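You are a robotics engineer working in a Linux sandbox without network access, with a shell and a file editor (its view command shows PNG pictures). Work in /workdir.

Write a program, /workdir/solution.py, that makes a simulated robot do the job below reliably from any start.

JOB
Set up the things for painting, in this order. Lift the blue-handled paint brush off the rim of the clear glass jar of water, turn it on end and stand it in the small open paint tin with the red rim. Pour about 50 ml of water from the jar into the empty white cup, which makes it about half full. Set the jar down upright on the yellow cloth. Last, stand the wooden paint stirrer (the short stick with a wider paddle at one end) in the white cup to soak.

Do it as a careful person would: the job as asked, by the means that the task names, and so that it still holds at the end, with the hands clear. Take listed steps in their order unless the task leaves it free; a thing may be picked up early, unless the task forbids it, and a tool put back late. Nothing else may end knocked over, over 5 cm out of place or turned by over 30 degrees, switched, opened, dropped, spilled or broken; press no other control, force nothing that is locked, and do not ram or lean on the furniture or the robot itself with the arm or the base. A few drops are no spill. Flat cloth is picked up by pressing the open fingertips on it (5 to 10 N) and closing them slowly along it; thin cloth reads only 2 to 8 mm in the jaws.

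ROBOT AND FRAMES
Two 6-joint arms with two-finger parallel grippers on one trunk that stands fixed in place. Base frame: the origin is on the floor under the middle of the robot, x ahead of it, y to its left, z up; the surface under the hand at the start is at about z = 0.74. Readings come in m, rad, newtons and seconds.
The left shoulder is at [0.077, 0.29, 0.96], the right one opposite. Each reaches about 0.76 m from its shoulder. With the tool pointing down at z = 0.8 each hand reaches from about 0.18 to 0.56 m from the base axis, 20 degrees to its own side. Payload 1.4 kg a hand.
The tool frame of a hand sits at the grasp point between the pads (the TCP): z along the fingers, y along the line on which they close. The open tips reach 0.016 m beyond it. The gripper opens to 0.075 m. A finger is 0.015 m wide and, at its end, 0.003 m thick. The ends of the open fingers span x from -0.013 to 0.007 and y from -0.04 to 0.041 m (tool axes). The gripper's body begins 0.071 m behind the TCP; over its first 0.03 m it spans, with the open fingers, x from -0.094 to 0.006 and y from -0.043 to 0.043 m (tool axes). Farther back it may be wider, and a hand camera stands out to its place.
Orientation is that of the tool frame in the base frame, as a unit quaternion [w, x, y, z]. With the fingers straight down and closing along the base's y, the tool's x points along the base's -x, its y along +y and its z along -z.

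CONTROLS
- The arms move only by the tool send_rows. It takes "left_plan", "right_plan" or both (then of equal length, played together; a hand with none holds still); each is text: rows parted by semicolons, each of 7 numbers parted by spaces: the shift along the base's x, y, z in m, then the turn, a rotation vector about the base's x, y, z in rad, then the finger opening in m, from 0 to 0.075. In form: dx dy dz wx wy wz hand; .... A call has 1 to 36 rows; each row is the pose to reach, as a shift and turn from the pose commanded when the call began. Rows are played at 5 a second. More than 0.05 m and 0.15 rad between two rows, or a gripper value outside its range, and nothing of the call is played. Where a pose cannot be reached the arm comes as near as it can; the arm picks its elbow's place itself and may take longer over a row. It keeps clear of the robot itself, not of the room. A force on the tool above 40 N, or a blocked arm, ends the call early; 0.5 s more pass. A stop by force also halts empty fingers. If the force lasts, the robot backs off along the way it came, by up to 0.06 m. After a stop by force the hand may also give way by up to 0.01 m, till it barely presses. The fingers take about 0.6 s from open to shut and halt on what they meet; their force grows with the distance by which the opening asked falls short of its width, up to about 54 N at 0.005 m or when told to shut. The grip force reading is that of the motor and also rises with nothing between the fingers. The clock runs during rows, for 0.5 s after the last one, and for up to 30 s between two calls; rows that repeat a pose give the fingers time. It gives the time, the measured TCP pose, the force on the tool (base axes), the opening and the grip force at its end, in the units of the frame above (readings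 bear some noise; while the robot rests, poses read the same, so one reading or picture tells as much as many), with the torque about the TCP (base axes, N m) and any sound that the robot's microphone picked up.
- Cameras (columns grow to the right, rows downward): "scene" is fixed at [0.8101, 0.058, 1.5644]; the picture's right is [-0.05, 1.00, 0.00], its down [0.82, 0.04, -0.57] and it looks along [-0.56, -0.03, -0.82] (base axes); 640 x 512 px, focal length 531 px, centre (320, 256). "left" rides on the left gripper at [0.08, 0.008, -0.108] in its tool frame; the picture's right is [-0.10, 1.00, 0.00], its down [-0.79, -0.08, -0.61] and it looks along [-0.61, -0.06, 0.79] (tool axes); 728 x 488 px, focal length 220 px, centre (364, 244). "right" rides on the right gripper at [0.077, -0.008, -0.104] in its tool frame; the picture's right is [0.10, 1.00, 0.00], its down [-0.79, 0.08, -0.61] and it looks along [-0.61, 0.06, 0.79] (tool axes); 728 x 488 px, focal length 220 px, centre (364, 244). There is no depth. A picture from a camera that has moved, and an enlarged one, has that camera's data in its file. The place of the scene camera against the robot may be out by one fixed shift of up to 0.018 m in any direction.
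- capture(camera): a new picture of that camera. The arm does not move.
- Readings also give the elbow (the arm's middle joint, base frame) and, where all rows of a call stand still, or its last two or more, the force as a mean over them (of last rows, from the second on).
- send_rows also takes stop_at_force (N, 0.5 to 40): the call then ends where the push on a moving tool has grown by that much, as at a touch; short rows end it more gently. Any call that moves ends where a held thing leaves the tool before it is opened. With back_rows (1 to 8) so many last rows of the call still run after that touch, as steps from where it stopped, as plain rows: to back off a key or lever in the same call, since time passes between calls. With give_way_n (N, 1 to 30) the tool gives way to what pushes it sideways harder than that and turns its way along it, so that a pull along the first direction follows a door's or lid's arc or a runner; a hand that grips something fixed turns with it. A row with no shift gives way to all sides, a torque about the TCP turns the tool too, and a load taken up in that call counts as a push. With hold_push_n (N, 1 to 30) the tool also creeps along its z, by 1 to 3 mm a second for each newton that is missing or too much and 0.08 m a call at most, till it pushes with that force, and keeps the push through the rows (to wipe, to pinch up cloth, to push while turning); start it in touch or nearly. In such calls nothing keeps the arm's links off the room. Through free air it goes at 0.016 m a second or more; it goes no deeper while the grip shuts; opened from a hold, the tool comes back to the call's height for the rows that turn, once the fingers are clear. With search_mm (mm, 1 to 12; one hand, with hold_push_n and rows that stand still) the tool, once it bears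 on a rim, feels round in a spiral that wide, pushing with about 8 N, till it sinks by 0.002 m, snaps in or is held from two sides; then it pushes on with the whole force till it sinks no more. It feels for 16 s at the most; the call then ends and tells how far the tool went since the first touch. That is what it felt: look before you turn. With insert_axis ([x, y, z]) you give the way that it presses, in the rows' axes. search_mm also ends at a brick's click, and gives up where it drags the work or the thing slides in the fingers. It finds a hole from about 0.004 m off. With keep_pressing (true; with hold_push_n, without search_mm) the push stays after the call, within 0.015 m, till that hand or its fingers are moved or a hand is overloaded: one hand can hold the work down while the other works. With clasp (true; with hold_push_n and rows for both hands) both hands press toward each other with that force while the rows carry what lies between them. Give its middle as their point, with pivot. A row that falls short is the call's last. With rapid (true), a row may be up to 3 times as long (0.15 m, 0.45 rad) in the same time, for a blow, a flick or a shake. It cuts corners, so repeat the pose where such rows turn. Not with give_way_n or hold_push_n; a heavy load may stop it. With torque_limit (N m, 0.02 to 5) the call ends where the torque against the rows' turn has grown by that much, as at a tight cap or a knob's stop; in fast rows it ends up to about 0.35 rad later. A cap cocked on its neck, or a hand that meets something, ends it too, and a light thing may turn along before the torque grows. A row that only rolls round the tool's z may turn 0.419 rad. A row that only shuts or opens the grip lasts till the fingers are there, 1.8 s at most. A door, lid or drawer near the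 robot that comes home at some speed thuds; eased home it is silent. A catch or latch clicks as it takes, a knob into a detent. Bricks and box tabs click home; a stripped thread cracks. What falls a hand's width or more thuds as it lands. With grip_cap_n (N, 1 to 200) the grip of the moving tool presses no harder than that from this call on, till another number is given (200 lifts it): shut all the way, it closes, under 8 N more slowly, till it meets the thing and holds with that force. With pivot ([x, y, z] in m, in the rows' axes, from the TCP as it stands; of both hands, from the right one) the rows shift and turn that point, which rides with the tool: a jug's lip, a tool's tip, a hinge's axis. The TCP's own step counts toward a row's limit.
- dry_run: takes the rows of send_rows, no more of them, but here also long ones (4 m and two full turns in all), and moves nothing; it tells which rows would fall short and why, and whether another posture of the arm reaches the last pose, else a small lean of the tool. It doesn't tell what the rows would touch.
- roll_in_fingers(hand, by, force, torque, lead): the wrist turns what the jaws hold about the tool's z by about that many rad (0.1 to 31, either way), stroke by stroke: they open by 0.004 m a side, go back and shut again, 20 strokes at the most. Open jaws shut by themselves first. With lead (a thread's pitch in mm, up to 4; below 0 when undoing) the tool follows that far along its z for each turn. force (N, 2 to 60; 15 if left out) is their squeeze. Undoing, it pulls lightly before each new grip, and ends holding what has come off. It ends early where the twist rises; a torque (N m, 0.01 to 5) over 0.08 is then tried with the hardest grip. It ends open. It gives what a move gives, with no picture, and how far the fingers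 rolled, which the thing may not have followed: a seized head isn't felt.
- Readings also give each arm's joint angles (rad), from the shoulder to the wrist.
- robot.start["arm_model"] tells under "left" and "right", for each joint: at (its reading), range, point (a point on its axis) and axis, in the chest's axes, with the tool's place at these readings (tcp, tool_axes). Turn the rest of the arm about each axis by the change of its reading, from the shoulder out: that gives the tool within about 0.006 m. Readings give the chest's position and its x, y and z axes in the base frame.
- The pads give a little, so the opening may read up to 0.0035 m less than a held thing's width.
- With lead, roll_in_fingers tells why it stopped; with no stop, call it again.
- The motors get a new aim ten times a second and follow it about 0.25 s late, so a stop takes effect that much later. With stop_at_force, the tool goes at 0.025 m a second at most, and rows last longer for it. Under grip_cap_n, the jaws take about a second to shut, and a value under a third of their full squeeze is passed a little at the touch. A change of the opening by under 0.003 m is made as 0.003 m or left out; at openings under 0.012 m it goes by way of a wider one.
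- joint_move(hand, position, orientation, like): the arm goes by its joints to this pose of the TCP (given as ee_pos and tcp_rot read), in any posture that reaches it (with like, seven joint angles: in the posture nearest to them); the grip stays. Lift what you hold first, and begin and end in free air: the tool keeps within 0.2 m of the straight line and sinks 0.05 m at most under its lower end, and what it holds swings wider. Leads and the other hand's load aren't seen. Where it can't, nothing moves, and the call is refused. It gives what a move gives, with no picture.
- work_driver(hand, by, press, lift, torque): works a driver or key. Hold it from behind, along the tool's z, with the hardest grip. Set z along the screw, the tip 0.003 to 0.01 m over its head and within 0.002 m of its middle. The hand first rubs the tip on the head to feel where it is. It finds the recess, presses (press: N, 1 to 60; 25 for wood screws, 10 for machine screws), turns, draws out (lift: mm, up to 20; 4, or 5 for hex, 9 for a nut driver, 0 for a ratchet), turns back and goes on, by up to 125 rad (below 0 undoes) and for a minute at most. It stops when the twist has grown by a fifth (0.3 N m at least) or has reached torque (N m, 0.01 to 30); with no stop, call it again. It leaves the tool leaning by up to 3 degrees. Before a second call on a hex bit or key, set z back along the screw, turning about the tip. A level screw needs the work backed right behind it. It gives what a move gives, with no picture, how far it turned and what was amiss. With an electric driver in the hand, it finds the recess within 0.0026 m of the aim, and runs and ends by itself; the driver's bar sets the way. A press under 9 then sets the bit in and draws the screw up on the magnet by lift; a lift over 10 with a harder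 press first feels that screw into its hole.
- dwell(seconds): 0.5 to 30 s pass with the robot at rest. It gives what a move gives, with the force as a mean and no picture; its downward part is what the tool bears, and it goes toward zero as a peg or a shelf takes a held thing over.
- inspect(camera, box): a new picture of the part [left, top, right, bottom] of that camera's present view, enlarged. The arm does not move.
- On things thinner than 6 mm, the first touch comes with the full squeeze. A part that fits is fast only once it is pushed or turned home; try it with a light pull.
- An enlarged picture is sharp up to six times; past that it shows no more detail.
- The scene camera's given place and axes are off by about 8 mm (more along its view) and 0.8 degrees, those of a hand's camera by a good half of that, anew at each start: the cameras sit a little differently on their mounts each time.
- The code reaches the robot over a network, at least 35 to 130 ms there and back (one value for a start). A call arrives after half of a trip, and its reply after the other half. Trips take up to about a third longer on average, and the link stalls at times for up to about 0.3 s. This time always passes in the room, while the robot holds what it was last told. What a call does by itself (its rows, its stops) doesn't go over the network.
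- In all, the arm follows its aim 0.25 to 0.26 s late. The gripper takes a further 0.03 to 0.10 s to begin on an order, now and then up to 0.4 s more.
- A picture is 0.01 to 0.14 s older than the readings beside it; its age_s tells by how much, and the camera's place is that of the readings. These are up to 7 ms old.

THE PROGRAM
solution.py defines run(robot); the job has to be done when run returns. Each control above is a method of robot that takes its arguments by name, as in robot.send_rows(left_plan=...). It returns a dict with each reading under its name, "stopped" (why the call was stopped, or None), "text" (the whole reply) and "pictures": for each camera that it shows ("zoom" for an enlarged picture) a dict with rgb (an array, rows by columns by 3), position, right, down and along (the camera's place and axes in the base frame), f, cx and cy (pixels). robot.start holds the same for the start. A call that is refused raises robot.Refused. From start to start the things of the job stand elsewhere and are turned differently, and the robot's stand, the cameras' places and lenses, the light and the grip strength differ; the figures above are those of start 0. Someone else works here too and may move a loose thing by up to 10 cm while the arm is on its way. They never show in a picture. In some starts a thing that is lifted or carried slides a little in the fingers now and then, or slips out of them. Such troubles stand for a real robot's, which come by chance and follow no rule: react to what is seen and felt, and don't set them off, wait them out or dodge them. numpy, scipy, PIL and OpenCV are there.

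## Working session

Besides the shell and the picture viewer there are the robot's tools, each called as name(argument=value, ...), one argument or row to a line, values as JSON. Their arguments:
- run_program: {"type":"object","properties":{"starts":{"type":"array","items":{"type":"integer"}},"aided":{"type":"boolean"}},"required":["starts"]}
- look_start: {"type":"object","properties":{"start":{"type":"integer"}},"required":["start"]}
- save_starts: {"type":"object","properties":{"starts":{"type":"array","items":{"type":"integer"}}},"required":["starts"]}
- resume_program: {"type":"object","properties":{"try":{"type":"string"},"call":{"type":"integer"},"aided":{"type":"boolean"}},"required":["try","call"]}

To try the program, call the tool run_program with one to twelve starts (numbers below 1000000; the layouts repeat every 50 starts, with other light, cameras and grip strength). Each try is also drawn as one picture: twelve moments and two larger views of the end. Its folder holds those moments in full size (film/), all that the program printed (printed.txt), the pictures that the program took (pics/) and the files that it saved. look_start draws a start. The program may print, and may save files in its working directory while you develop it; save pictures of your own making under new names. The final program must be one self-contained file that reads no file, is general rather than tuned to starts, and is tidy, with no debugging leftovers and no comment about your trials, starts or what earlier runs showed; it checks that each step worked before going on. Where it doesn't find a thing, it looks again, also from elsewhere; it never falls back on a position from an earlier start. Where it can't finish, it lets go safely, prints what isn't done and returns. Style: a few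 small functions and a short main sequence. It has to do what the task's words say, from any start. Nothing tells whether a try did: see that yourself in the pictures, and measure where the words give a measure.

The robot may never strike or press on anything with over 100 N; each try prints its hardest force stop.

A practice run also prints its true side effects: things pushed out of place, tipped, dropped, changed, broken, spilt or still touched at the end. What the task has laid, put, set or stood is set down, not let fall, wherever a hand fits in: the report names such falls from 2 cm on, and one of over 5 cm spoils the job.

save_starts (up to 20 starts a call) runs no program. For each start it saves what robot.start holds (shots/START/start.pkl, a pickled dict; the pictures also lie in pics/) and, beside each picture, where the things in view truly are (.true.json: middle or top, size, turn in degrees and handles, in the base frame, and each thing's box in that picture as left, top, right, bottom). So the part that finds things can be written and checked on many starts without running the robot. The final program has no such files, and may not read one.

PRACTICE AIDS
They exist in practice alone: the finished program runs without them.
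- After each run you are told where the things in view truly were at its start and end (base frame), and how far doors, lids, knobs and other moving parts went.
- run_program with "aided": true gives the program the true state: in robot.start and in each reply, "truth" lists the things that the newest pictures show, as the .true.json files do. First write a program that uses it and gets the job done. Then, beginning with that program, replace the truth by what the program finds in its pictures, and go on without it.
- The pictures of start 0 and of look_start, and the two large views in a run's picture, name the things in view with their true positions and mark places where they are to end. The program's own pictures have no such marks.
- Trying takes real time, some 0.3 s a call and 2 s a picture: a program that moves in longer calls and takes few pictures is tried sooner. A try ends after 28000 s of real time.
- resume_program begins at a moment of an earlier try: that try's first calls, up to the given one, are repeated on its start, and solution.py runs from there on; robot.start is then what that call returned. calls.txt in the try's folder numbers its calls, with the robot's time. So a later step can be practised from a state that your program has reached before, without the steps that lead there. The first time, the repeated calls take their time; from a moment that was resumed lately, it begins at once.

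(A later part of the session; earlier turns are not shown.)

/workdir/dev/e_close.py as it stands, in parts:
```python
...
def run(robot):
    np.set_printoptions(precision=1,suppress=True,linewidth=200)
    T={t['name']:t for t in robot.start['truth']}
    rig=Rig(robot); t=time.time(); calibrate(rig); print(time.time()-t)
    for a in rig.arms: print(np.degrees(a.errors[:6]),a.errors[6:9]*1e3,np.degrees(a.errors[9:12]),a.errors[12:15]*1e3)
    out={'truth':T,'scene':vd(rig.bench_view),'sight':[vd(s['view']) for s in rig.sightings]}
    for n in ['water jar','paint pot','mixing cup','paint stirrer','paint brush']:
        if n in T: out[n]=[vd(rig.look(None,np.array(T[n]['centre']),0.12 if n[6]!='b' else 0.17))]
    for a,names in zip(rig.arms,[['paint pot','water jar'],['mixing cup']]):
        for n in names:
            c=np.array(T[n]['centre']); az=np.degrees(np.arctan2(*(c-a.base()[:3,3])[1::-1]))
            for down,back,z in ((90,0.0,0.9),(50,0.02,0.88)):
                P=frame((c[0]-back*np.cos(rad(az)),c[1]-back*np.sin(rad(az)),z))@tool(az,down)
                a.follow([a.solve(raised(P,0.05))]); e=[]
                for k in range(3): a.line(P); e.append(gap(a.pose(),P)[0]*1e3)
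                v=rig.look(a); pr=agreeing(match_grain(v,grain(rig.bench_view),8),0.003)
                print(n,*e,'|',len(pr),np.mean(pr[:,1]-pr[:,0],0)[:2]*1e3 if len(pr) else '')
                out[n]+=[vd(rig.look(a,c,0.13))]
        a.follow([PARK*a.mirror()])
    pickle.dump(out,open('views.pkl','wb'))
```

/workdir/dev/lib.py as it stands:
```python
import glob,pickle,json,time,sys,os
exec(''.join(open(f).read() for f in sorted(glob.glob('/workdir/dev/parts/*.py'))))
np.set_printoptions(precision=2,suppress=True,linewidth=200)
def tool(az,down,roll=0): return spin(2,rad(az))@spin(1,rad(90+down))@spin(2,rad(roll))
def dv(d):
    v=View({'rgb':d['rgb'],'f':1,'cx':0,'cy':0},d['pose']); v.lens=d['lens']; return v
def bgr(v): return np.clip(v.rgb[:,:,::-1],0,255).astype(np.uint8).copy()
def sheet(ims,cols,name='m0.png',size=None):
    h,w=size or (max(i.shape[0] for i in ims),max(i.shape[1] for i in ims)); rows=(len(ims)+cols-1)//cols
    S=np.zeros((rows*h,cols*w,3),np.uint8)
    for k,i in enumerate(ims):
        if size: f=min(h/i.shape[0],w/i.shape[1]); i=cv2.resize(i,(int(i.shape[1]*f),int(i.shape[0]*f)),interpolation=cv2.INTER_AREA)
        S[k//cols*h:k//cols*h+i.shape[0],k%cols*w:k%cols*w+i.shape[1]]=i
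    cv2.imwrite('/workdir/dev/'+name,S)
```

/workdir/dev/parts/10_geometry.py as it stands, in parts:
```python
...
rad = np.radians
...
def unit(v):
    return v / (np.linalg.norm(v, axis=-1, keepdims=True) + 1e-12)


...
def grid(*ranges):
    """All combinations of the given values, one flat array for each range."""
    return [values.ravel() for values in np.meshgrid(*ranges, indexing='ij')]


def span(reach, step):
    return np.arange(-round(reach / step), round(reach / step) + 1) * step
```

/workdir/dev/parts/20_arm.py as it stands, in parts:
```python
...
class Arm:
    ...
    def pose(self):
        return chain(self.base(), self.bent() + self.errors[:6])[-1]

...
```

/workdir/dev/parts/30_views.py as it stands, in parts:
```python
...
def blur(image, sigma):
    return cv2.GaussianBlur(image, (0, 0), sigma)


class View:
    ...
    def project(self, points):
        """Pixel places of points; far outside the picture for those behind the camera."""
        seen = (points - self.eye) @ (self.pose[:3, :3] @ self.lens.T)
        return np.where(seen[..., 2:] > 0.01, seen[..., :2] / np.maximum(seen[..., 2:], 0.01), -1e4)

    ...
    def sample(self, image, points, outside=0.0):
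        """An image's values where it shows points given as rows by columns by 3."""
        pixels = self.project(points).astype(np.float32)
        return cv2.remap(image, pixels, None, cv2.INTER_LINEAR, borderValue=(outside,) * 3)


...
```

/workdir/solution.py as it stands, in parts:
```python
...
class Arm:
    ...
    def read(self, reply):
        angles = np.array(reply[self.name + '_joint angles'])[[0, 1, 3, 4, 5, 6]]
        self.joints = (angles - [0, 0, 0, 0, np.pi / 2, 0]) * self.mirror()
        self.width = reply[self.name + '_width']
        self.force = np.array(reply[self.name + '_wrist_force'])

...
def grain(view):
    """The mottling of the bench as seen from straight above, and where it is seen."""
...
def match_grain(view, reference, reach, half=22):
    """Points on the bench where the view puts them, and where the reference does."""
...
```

```bash
cd /workdir/dev; ls -l --time-style=full-iso ../runs/007_start0/pics/*.png | awk '{print $7,$9}' | sed 's/\.[0-9]* .*pics./ /' | sed -n '1p;4,8p;19,22p'; ls -ld --time-style=full-iso ../runs/007_start*/{solution.py,views.pkl,film.png} | awk '{print $7,$9}'; sed -n '1,6p;36,42p' ../runs/007_start4/calls.txt; python3 - <<'E'
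exec(open('/workdir/dev/lib.py').read())
o=pickle.load(open('../runs/007_start0/views.pkl','rb'))
ims=[bgr(dv(d)) for n in ['paint pot','water jar','mixing cup'] for d in o[n][1:]]
sheet(ims,3,size=(440,640))
v=dv(o['sight'][0]); S=dv(o['scene'])
t=time.time(); ref=grain(S); print(time.time()-t)
for r in (45,16,5):
    t=time.time(); match_grain(v,ref,r); print(time.time()-t)
E
```

```text
00:00:00 000_left.png
00:00:00 004_scene.png
00:00:00 006_left.png
00:00:00 009_left.png
00:00:00 011_left.png
00:00:00 014_left.png
00:00:00 043_right.png
00:00:00 046_right.png
00:00:00 049_zoom.png
00:00:00 051_zoom.png
00:00:00.000000000 ../runs/007_start0/film.png
09:56:10.060764806 ../runs/007_start0/solution.py
10:00:54.174085714 ../runs/007_start0/views.pkl
00:00:00.000000000 ../runs/007_start4/film.png
09:56:12.460344869 ../runs/007_start4/solution.py
10:01:07.986085094 ../runs/007_start4/views.pkl
1 2.2 s send_rows
2 5.0 s send_rows
3 5.1 s capture
4 8.5 s send_rows
5 8.5 s capture
6 13.7 s send_rows
36 78.4 s capture
37 85.7 s send_rows
38 99.7 s inspect
39 99.8 s inspect
40 99.9 s inspect
41 99.9 s inspect
42 100.0 s inspect
0.22202515602111816
0.293670654296875
0.2710859775543213
0.21975302696228027
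```

View /workdir/dev/m0.png

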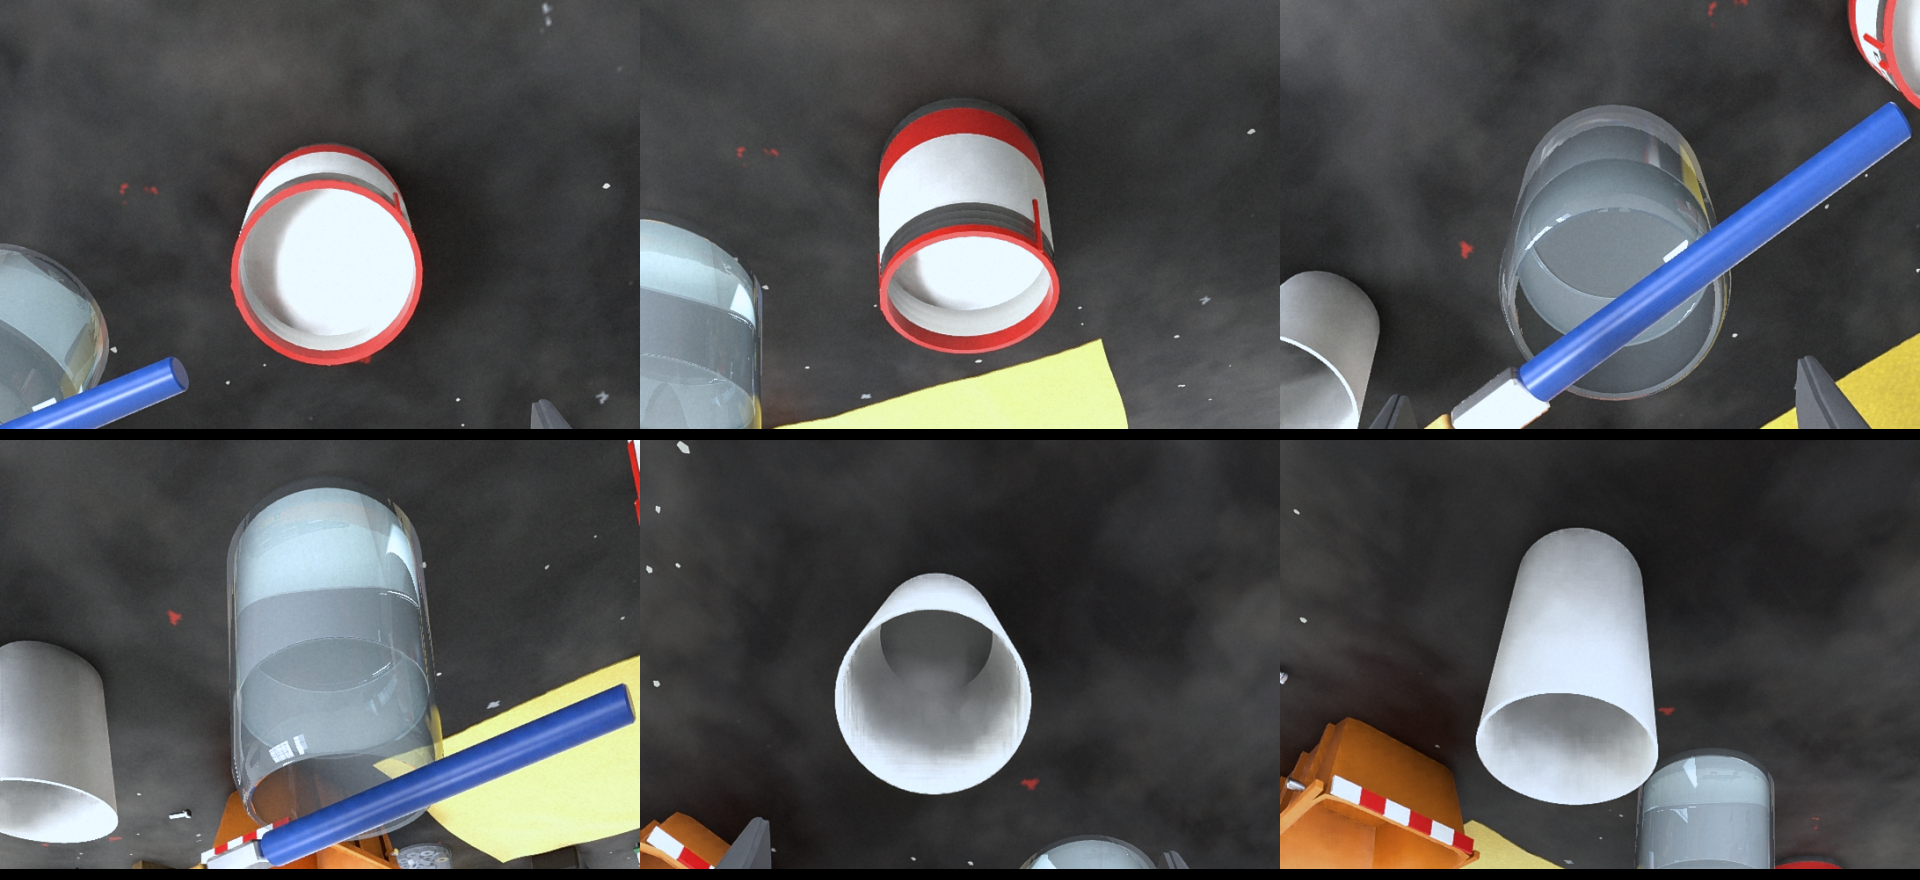

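```bash
cd /workdir/dev; cat > parts/50_find.py <<'E'
# ---------------------------------------------------------------- finding things
#
# A thing's outline is a list of edges (points, outward normals, tone). The points are
# given along the thing's axis, across the line of sight, and toward the camera.

def tones(view):
    """Images in which a step of 1 is a clear edge of lightness or of one colour."""
    r, g, b = np.moveaxis(view.rgb, 2, 0)
    total = r + g + b + 60
    light = np.log(total / 3)
    return {'light': light / 0.35, 'any': light / 0.14,
            'red': np.maximum(r - np.maximum(g, b) - abs(g - b), 0) / total / 0.12,
            'blue': np.maximum(b - np.maximum(r, g), 0) / total / 0.09,
            'wood': np.maximum(np.minimum(r - b, 2.2 * (g - b) - 0.6 * (r - b)), 0) / total / 0.06}


def arc(radius, height, middle, half, tone, outward=1):
    """Part of a circle about the axis; angles are degrees from the side that faces the camera."""
    angle = rad(np.linspace(middle - half, middle + half, half // 5))
    out = np.c_[0 * angle, np.sin(angle), np.cos(angle)]
    return radius * out + height * X, outward * (out - np.cos(angle)[:, None] * X) * [0.7, 1, 0.7], tone


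def flanks(foot, head, count, tone):
    """Both sides between two (radius, height) pairs."""
    radius, height = np.linspace(foot, head, count).T
    sign = np.repeat([1, -1], count)
    return np.c_[np.tile(height, 2), np.tile(radius, 2) * sign, 0 * sign], np.outer(sign, Y), tone


def end(height, half, outward, tone):
    across = np.linspace(-half, half, 5)
    return np.outer(across, Y) + height * X, np.tile(outward * X, (5, 1)), tone


class Shape:
    def __init__(self, name, radius, length, edges, rough, enough):
        self.name, self.radius, self.length, self.edges = name, radius, length, edges
        self.rough, self.enough = rough, enough     # first search step; score that counts as found


CUP = Shape('cup', 0.027, 0.060, rough=0.002, enough=0.6, edges=[
    arc(0.027, 0.060, 180, 90, 'light'), arc(0.0195, 0.0, 0, 65, 'light'),
    flanks((0.0205, 0.008), (0.0265, 0.055), 7, 'light'), arc(0.0255, 0.060, 0, 45, 'light', 1 * -1)])
TIN = Shape('tin', 0.027, 0.045, rough=0.0012, enough=0.5, edges=[
    arc(0.027, 0.045, 180, 100, 'red'), arc(0.0235, 0.045, 0, 90, 'red', -1),
    arc(0.0225, 0.045, 0, 70, 'light'), arc(0.0262, 0.003, 0, 60, 'red')])
JAR = Shape('jar', 0.032, 0.085, rough=0.0012, enough=0.4, edges=[
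    arc(0.031, 0.085, 0, 175, 'any'), arc(0.0295, 0.005, 0, 75, 'any'),
    flanks((0.032, 0.008), (0.032, 0.07), 10, 'any'), flanks((0.0295, 0.008), (0.0295, 0.03), 5, 'any')])
BRUSH = Shape('brush', 0.006, 0.158, rough=0.0025, enough=0.6, edges=[
    flanks((0.006, 0.054), (0.0045, 0.154), 12, 'blue'), end(0.050, 0.003, -1, 'blue'), end(0.158, 0.002, 1, 'blue'),
    end(0.0, 0.003, -1, 'wood'), end(0.024, 0.003, 1, 'wood')])
STIRRER = Shape('stirrer', 0.004, 0.122, rough=0.0025, enough=0.65, edges=[
    flanks((0.004, 0.030), (0.004, 0.118), 11, 'wood'), flanks((0.007, 0.003), (0.007, 0.021), 4, 'wood'),
    end(0.0, 0.003, -1, 'wood'), end(0.122, 0.002, 1, 'wood')])


def fits(view, edges, feet, axes, step):
    """How well, from -1 to 1, the picture shows these edges for each foot and axis."""
    feet, axes = np.broadcast_arrays(feet, axes)
    pixels = step * view.lens[0, 0] / max(np.median((feet - view.eye) @ view.pose[:3, 2]), 0.05)
    images = {tone: blur(image, max(0.55 * pixels, 0.5)) for tone, image in tones(view).items()}
    across = unit(np.cross(view.eye - feet, axes))
    bases = np.stack([axes, across, np.cross(axes, across)], 1)
    total = np.zeros(len(feet))
    for (points, normals, tone), first in itertools.product(edges, range(0, len(feet), 20000)):
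        part = slice(first, first + 20000)
        inside, outside = (view.sample(images[tone], feet[part, None] + (points + sign * step * normals) @ bases[part], np.nan)
                           for sign in (-1, 1))
        rise = np.nan_to_num(inside - outside)
        total[part] += np.tanh(1.3 * (abs(rise) if tone == 'any' else rise)).sum(1)
    return total / sum(len(points) for points, _, _ in edges)


def best_fit(views, shape, feet, axes, step):
    """The score, foot and axis of the best candidate, averaged with its near equals."""
    feet, axes = np.broadcast_arrays(feet, axes)
    scores = np.mean([fits(view, shape.edges, feet, axes, step) for view in views], 0)
    top = scores.argmax()
    near = (np.linalg.norm(feet - feet[top], axis=1) < 3 * step) & (axes @ axes[top] > 0.99)
    weights = np.maximum(scores - scores[top] + 0.03, 0) * near
    return scores[top], np.average(feet, 0, weights), unit(np.average(axes, 0, weights))


def level(angle):
    return np.stack([np.cos(angle), np.sin(angle), 0 * angle], -1)


def patch(middle, reach, step):
    return middle + np.stack(grid(span(reach, step), span(reach, step), [0]), 1)


def fit_upright(views, shape, foot, reach):
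    """Looks for a vessel standing within reach of a place."""
    score, foot, _ = best_fit(views, shape, patch(foot, reach, shape.rough), Z, shape.rough)
    return (score, *best_fit(views, shape, patch(foot, 0.003, 0.0004), Z, 0.0007)[1:])


def fit_lying(views, shape, middles, angles):
    """Looks for a level stick with its middle at one of these places."""
    which, angle = grid(np.arange(len(middles)), angles)
    _, foot, axis = best_fit(views, shape, middles[which] - level(angle) * shape.length / 2, level(angle), shape.rough)
    along, across, angle = grid(span(0.005, 0.0007), span(0.003, 0.0005), np.arctan2(axis[1], axis[0]) + span(0.06, 0.01))
    middles = foot + np.outer(shape.length / 2 + along, axis) + np.outer(across, np.cross(Z, axis))
    return best_fit(views, shape, middles - level(angle) * shape.length / 2, level(angle), 0.0014)


E
cat >> lib.py <<'E'
def draw(im,v,shape,foot,axis,col=(0,255,0),k=1):
    ac=unit(np.cross(v.eye-foot,axis)); B=np.stack([axis,ac,np.cross(axis,ac)])
    for p,n,t in shape.edges:
        for u in v.project(foot+p@B): cv2.circle(im,(int(round((u[0]+.5)*k*4-2)),int(round((u[1]+.5)*k*4-2))),5,col,-1,cv2.LINE_AA,2)
    return im
E
cat > t2.py <<'E'
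exec(open('/workdir/dev/lib.py').read())
ims=[]
for s in (0,4):
  o=pickle.load(open(f'../runs/007_start{s}/views.pkl','rb')); T=o['truth']
  for n,sh in [('paint pot',TIN),('water jar',JAR),('mixing cup',CUP),('paint brush',BRUSH),('paint stirrer',STIRRER)]:
    c=np.array(T[n]['centre'])
    for k,d in enumerate(o[n]):
        v=dv(d); t=time.time()
        if sh in (BRUSH,STIRRER): r=fit_lying([v],sh,patch(c*[1,1,0]+Z*(0.831 if sh is BRUSH else 0.744),0.015,0.0025),np.arange(0,6.28,.07)); m=r[1]+r[2]*sh.length/2
        else: r=fit_upright([v],sh,c*[1,1,0]+Z*.74,0.02); m=r[1]
        print(s,n,k,'%.2f'%r[0],(m-c)[:2]*1e3,'%.1f'%np.degrees(np.arctan2(-r[2][1],-r[2][0])),'%.2f'%(time.time()-t))
        if s==0 and k!=1: ims.append(draw(bgr(v),v,sh,*r[1:])[:500,-680:][:,:640])
sheet(ims,4,size=(500,500))
E
python3 t2.py
```

```text
0 paint pot 0 0.55 [ 8.67 -2.69] -180.0 0.04
0 paint pot 1 0.38 [ 8.7  -0.85] -180.0 0.04
0 paint pot 2 0.81 [ 7.51 -2.54] -180.0 0.05
0 water jar 0 0.76 [13.09 -3.52] -180.0 0.04
0 water jar 1 0.85 [ 6.36 -1.74] -180.0 0.04
0 water jar 2 0.83 [ 7.41 -2.87] -180.0 0.04
0 mixing cup 0 0.98 [ 8.89 -3.84] -180.0 0.03
0 mixing cup 1 0.63 [ 8.05 -4.26] -180.0 0.03
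0 mixing cup 2 0.99 [ 9.65 -2.98] -180.0 0.05
0 paint brush 0 0.93 [ 9.37 -4.61] -90.7 0.17
0 paint stirrer 0 0.86 [ 8.02 -2.73] -148.5 0.15
4 paint pot 0 0.72 [4.12 0.  ] -180.0 0.05
4 paint pot 1 0.38 [ 5.02 -0.64] -180.0 0.05
4 paint pot 2 0.70 [5.4  0.46] -180.0 0.06
4 water jar 0 0.66 [8.7  2.88] -180.0 0.05
4 water jar 1 0.83 [2.87 1.58] -180.0 0.06
4 water jar 2 0.80 [ 3.57 -0.31] -180.0 0.05
4 mixing cup 0 0.95 [5.36 0.39] -180.0 0.04
4 mixing cup 1 0.65 [5.53 0.68] -180.0 0.05
4 mixing cup 2 0.98 [ 6.49 -0.22] -180.0 0.05
4 paint brush 0 0.80 [ 5.8  -2.65] -90.4 0.18
4 paint stirrer 0 0.85 [5.25 0.32] -83.2 0.16
```

View /workdir/dev/m0.png

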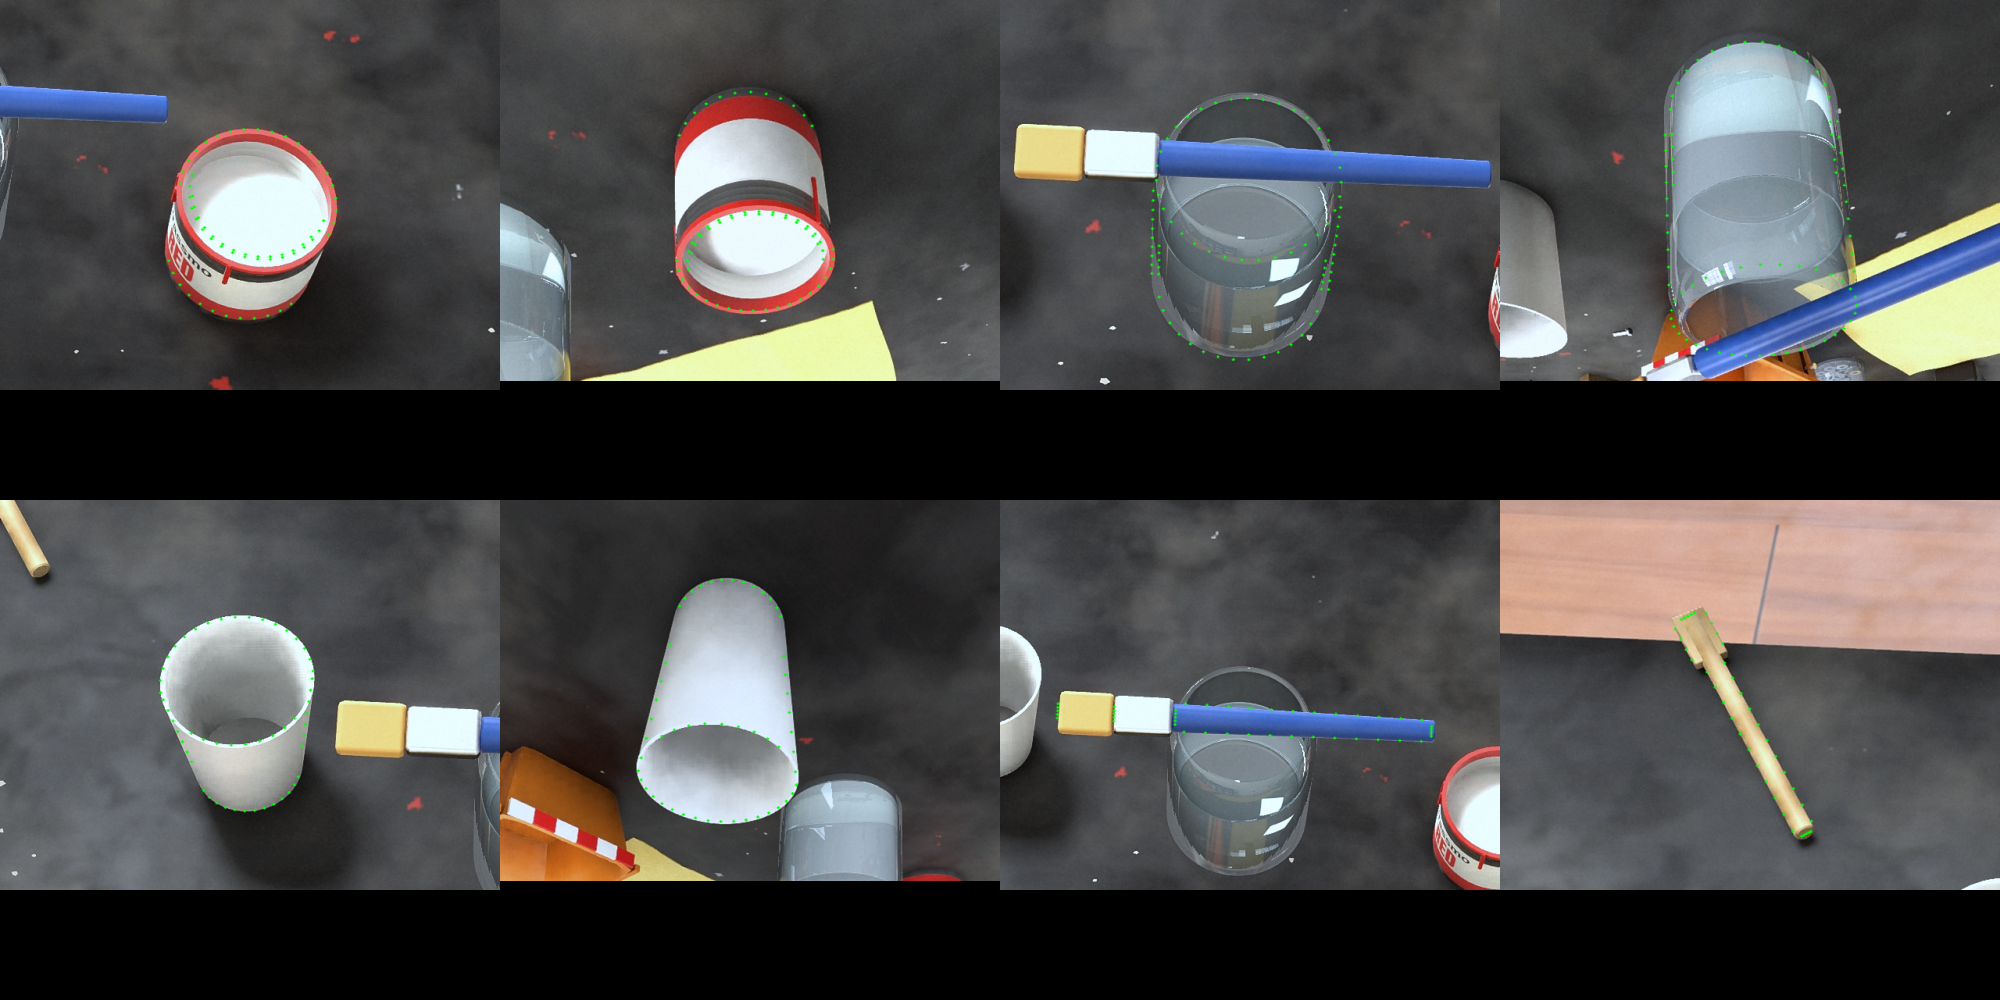

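```bash
cd /workdir/dev; ls -la . parts ../runs; cat parts/10_geometry.py parts/20_arm.py
```

```text
.:
total 7384
drwxr-xr-x 3 agent agent    4096 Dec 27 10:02 .
drwxr-xr-x 7 agent agent    4096 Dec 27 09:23 ..
-rw-r--r-- 1 agent agent  983560 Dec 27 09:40 S0.pkl
-rw-r--r-- 1 agent agent  983560 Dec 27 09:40 S3.pkl
-rw-r--r-- 1 agent agent  983560 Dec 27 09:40 S9.pkl
-rw-r--r-- 1 agent agent    3679 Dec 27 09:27 base.py
-rw-r--r-- 1 agent agent    1339 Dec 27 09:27 e_cal.py
-rw-r--r-- 1 agent agent    1585 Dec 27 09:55 e_close.py
-rw-r--r-- 1 agent agent    1742 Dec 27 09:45 e_fric.py
-rw-r--r-- 1 agent agent     861 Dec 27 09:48 e_geo.py
-rw-r--r-- 1 agent agent    2012 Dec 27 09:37 fit1.py
-rw-r--r-- 1 agent agent    2483 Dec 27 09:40 fit2.py
-rw-r--r-- 1 agent agent    3126 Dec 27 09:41 fit3.py
-rw-r--r-- 1 agent agent    1747 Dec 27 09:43 fit4.py
-rw-r--r-- 1 agent agent    1157 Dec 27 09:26 k0.py
-rw-r--r-- 1 agent agent    1221 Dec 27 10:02 lib.py
-rw-r--r-- 1 agent agent 1953389 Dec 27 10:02 m0.png
-rw-r--r-- 1 agent agent 1109812 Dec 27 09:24 m1.png
-rwxr-xr-x 1 agent agent      64 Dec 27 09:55 mk.sh
drwxr-xr-x 2 agent agent    4096 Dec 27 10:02 parts
-rw-r--r-- 1 agent agent    2842 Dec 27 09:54 pick_poses.py
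-rw-r--r-- 1 agent agent    4711 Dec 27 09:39 reg.py
-rw-r--r-- 1 agent agent  458015 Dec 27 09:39 reg0.pkl
-rw-r--r-- 1 agent agent  502437 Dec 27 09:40 reg3.pkl
-rw-r--r-- 1 agent agent  465054 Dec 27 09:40 reg9.pkl
-rw-r--r-- 1 agent agent     378 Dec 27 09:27 t1.py
-rw-r--r-- 1 agent agent     816 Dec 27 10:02 t2.py
-rw-r--r-- 1 agent agent     932 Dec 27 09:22 tab.py
-rw-r--r-- 1 agent agent     649 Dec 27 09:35 v1.py
-rw-r--r-- 1 agent agent     780 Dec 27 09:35 v2.py
-rw-r--r-- 1 agent agent     353 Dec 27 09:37 v3.py
-rw-r--r-- 1 agent agent     754 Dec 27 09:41 v4.py
-rw-r--r-- 1 agent agent     809 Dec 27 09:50 v5.py

../runs:
total 44
drwxr-xr-x 11 agent agent 4096 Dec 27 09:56 .
drwxr-xr-x  7 agent agent 4096 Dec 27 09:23 ..
drwxr-xr-x  4 agent agent 4096 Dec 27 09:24 003_start0
drwxr-xr-x  4 agent agent 4096 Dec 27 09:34 004_start0
drwxr-xr-x  4 agent agent 4096 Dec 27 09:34 004_start3
drwxr-xr-x  4 agent agent 4096 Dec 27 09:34 004_start9
drwxr-xr-x  4 agent agent 4096 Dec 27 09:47 005_start2
drwxr-xr-x  4 agent agent 4096 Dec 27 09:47 005_start5
drwxr-xr-x  4 agent agent 4096 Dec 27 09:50 006_start18
drwxr-xr-x  4 agent agent 4096 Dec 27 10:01 007_start0
drwxr-xr-x  4 agent agent 4096 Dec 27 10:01 007_start4

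parts:
total 44
drwxr-xr-x 2 agent agent 4096 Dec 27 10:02 .
drwxr-xr-x 3 agent agent 4096 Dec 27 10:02 ..
-rw-r--r-- 1 agent agent 2697 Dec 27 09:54 10_geometry.py
-rw-r--r-- 1 agent agent 7383 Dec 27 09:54 20_arm.py
-rw-r--r-- 1 agent agent 4803 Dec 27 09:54 30_views.py
-rw-r--r-- 1 agent agent 5008 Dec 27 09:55 40_rig.py
-rw-r--r-- 1 agent agent 5770 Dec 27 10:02 50_find.py
"""Sets up the things for painting: brush into the tin, 50 ml of water into the
cup, jar onto the cloth, stirrer into the cup.

The arms' readings and the cameras' stated places are only roughly right, so the
program first calibrates them against one another on the grain of the bench.
Things are then found by matching their outlines in the pictures, and each grasp
is picked from many candidates for reach and clearance.
"""
import itertools

import cv2
import numpy as np
from scipy.optimize import least_squares
from scipy.spatial.transform import Rotation

BENCH = 0.74
X, Y, Z = np.eye(3)
rad = np.radians


class Trouble(Exception):
    """A step cannot be done."""


# ---------------------------------------------------------------- geometry

def unit(v):
    return v / (np.linalg.norm(v, axis=-1, keepdims=True) + 1e-12)


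def frame(place=(0, 0, 0), turn=np.eye(3)):
    """4x4 poses from places and rotation matrices."""
    place, turn = np.asarray(place, float), np.asarray(turn, float)
    pose = np.zeros(np.broadcast_shapes(place.shape[:-1], turn.shape[:-2]) + (4, 4))
    pose[..., :3, :3], pose[..., :3, 3], pose[..., 3, 3] = turn, place, 1
    return pose


def spin(axis, angle):
    """Poses turned about coordinate axis 0, 1 or 2."""
    i, j = (axis + 1) % 3, (axis + 2) % 3
    pose = np.zeros(np.shape(angle) + (4, 4))
    pose[..., axis, axis] = pose[..., 3, 3] = 1
    pose[..., i, i] = pose[..., j, j] = np.cos(angle)
    pose[..., j, i], pose[..., i, j] = np.sin(angle), -np.sin(angle)
    return pose


def nudge(six):
    """The pose of a shift and a rotation vector."""
    return frame(six[:3], Rotation.from_rotvec(six[3:]).as_matrix())


def raised(pose, height):
    return frame(height * Z) @ pose


def apply(pose, points):
    return np.asarray(points) @ np.swapaxes(pose[..., :3, :3], -1, -2) + pose[..., None, :3, 3]


def gap(start, end):
    """Shift and rotation vector, in base axes, that lead from one pose to another."""
    turn = Rotation.from_matrix(end[..., :3, :3] @ np.swapaxes(start[..., :3, :3], -1, -2))
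    return end[..., :3, 3] - start[..., :3, 3], turn.as_rotvec()


def between(start, end, count):
    """Evenly spaced poses on the straight way from start to end."""
    shift, turn = gap(start, end)
    part = np.linspace(0, 1, count)[:, None]
    return frame(start[:3, 3] + part * shift, Rotation.from_rotvec(part * turn).as_matrix() @ start[:3, :3])


def grid(*ranges):
    """All combinations of the given values, one flat array for each range."""
    return [values.ravel() for values in np.meshgrid(*ranges, indexing='ij')]


def span(reach, step):
    return np.arange(-round(reach / step), round(reach / step) + 1) * step


# ---------------------------------------------------------------- the arms

# Joints: base yaw, shoulder, elbow, wrist pitch, wrist yaw, roll; each with its axis,
# its place on the link before it, and the mass and centre of the link that it moves.
LINKS = [(2, (0, 0, 0), 0.0, (0, 0, 0)),
         (1, (0.02, 0, 0), 1.4, (0, 0, 0.132)),
         (1, (0, 0, 0.264), 1.0, (-0.03, 0, 0.122)),
         (1, (-0.06, 0, 0.245), 0.45, (0, 0, 0.037)),
         (0, (0, 0, 0.074), 0.37, (0, 0, 0.02)),
         (2, (0, 0, 0), 0.6, (0, 0, 0.07))]
WRIST_TO_TCP = np.array([0.044, 0, 0.1663])
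LOWEST = np.array([-2.5, -1.53, 0.04, -1.535, -1.535, -2.059])
HIGHEST = np.array([2.5, 2.05, 3.05, 1.535, 1.535, 2.059])
FRICTION = rad([0.24, 0.55, 0.45, 0.40, 0.28, 0.26])    # how far a reading trails its command
PLAY = rad([0.13, 0.06, 0.0, 0.02, 0.06, 0.03])         # how far a link trails its reading
GIVE = rad([0.0, 0.04, 0.10, 0.45, 1.0, 0.0])           # how far a link sags per N m
OPEN = 0.075


def chain(base, joints):
    """The poses of the six links, and last that of the tool."""
    poses = [base]
    for j, (axis, place, _, _) in enumerate(LINKS):
        poses.append(poses[-1] @ frame(place) @ spin(axis, joints[..., j]))
    return poses[1:] + [poses[-1] @ frame(WRIST_TO_TCP)]


def unchain(base, tool):
    """The joints, elbow up, that give these tool poses; NaN where out of reach."""
    local = np.linalg.inv(base) @ tool
    wrist = local[..., :3, 3] - local[..., :3, :3] @ WRIST_TO_TCP
    yaw = np.arctan2(wrist[..., 1], wrist[..., 0])
    turn = spin(2, -yaw) @ local
    pitch = (np.arctan2(turn[..., 0, 2], turn[..., 2, 2]) + 1) % (2 * np.pi) - 1
    out = np.hypot(wrist[..., 0], wrist[..., 1]) - 0.02 - 0.074 * np.sin(pitch)
    up = wrist[..., 2] - 0.074 * np.cos(pitch)
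    upper, fore = 0.264, np.hypot(0.06, 0.245)
    cosine = (out ** 2 + up ** 2 - upper ** 2 - fore ** 2) / (2 * upper * fore)
    bend = np.arccos(np.where(abs(cosine) <= 1, cosine, np.nan))
    shoulder = np.arctan2(out, up) - np.arctan2(fore * np.sin(bend), upper + fore * cosine)
    elbow = bend + np.arctan2(0.06, 0.245)
    return np.stack([yaw, shoulder, elbow, pitch - shoulder - elbow,
                     -np.arcsin(np.clip(turn[..., 1, 2], -1, 1)),
                     np.arctan2(turn[..., 1, 0], turn[..., 1, 1])], -1)


def sag(joints, load):
    """How far each link hangs beyond its reading, with this many kg in the hand."""
    poses = chain(np.eye(4), joints)
    weights = [(mass, apply(pose, [centre])[..., 0, :]) for pose, (_, _, mass, centre) in zip(poses, LINKS)]
    weights.append((load, poses[-1][..., :3, 3]))
    torques = [sum(9.81 * mass * np.cross(Z, at - poses[j][..., :3, 3]) for mass, at in weights[j:])
               * poses[j][..., :3, LINKS[j][0]] for j in range(6)]
    return GIVE * np.stack(torques, -2).sum(-1)


def leeway(joints):
    """The angle left to the nearest joint limit or to a stretched elbow."""
    room = np.minimum(joints - LOWEST, HIGHEST - joints).min(-1)
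    return np.nan_to_num(np.minimum(room, joints[..., 2] - 0.45), nan=-1.0)


class Arm:
    """One arm. Its joints are those of the readings; its poses are the calibrated ones."""

    def __init__(self, robot, name):
        self.robot, self.name = robot, name
        self.side = 1 if name == 'right' else -1
        self.stated_base = frame((0.06, -0.3 * self.side, 0.96))
        self.errors = np.zeros(18)      # joint zeros, base pose, camera pose
        self.trend = np.zeros(6)        # which way each joint last moved
        self.opening, self.load = OPEN, 0.0
        self.read(robot.start)
        stated_tool = chain(self.stated_base, self.joints)[-1]
        self.stated_mount = np.linalg.inv(stated_tool) @ stated_pose(robot.start['pictures'][name])

    def read(self, reply):
        angles = np.array(reply[self.name + '_joint angles'])[[0, 1, 3, 4, 5, 6]]
        self.joints = (angles - [0, 0, 0, 0, np.pi / 2, 0]) * self.mirror()
        self.width = reply[self.name + '_width']
        self.force = np.array(reply[self.name + '_wrist_force'])

    def mirror(self):
        return np.array([self.side, 1, 1, 1, self.side, self.side])

    def base(self):
        return self.stated_base @ nudge(self.errors[6:12])

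    def mount(self):
        return self.stated_mount @ nudge(self.errors[12:])

    def bent(self):
        """The joints as they stand now, short of their unknown zeros."""
        return self.joints + sag(self.joints, self.load) - PLAY * self.trend

    def links(self, joints):
        return chain(self.base(), joints + self.errors[:6] + sag(joints, self.load))

    def pose(self):
        return chain(self.base(), self.bent() + self.errors[:6])[-1]

    def solve(self, tool):
        joints = unchain(self.base(), tool) - self.errors[:6]
        return joints - sag(joints, self.load)

    def rows_for(self, path, speed):
        """Respaces a path of joints to rows that start and end gently."""
        tools = chain(self.stated_base, path)[-1]
        shift, turn = (np.linalg.norm(part, axis=-1) for part in gap(tools[:-1], tools[1:]))
        length = np.r_[0, np.cumsum(np.maximum(shift / 0.034, turn / 0.1) / speed + 1e-6)]
        part = np.linspace(0, 1, int(1.25 * length[-1]) + 2)[1:]
        at = length[-1] * (part - 0.25 * np.sin(2 * np.pi * part) / (2 * np.pi))
        return np.stack([np.interp(at, length, values) for values in path.T], -1)

    def send(self, rows, **options):
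        """Plays rows of joints, each pushed on by as much as friction will hold it back."""
        start = chain(self.stated_base, self.joints + FRICTION * self.trend)[-1]
        aims, last = [], self.joints
        for row in rows:
            moving = abs(row - last) > rad(0.15)
            self.trend = np.where(moving, np.sign(row - last), self.trend)
            last = np.where(moving, row, last)
            aims.append(row + FRICTION * self.trend)
        steps = np.hstack(gap(start, chain(self.stated_base, np.array(aims))[-1]))
        plan = ';'.join(' '.join(f'{value:.5f}' for value in (*step, self.opening)) for step in steps)
        reply = self.robot.send_rows(**{self.name + '_plan': plan}, **options)
        self.read(reply)
        return reply['stopped']

    def follow(self, path, speed=1.0, **options):
        """Moves along a path of joints; tells why it was stopped, if it was."""
        if not np.isfinite(path).all():
            raise Trouble(f'the {self.name} arm cannot reach that far')
        rows = self.rows_for(np.vstack([self.joints, np.clip(path, LOWEST, HIGHEST)]), speed)
        for part in np.array_split(rows, (len(rows) + 34) // 35):
            stopped = self.send(np.vstack([part, part[-1]]), **options)
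            if stopped:
                return stopped
        return None

    def line(self, tool, speed=0.5, **options):
        return self.follow(self.solve(between(self.pose(), tool, 25)[1:]), speed, **options)

    def reach(self, tool, speed=0.5, within=0.002):
        """Goes straight to a pose and corrects what is left over."""
        for _ in range(3):
            stopped = self.line(tool, speed)
            if stopped or np.linalg.norm(gap(self.pose(), tool)[0]) < within:
                break
        return stopped

    def grip(self, opening, force=200):
        self.opening = opening
        self.send([self.joints] * 4, grip_cap_n=force)
```

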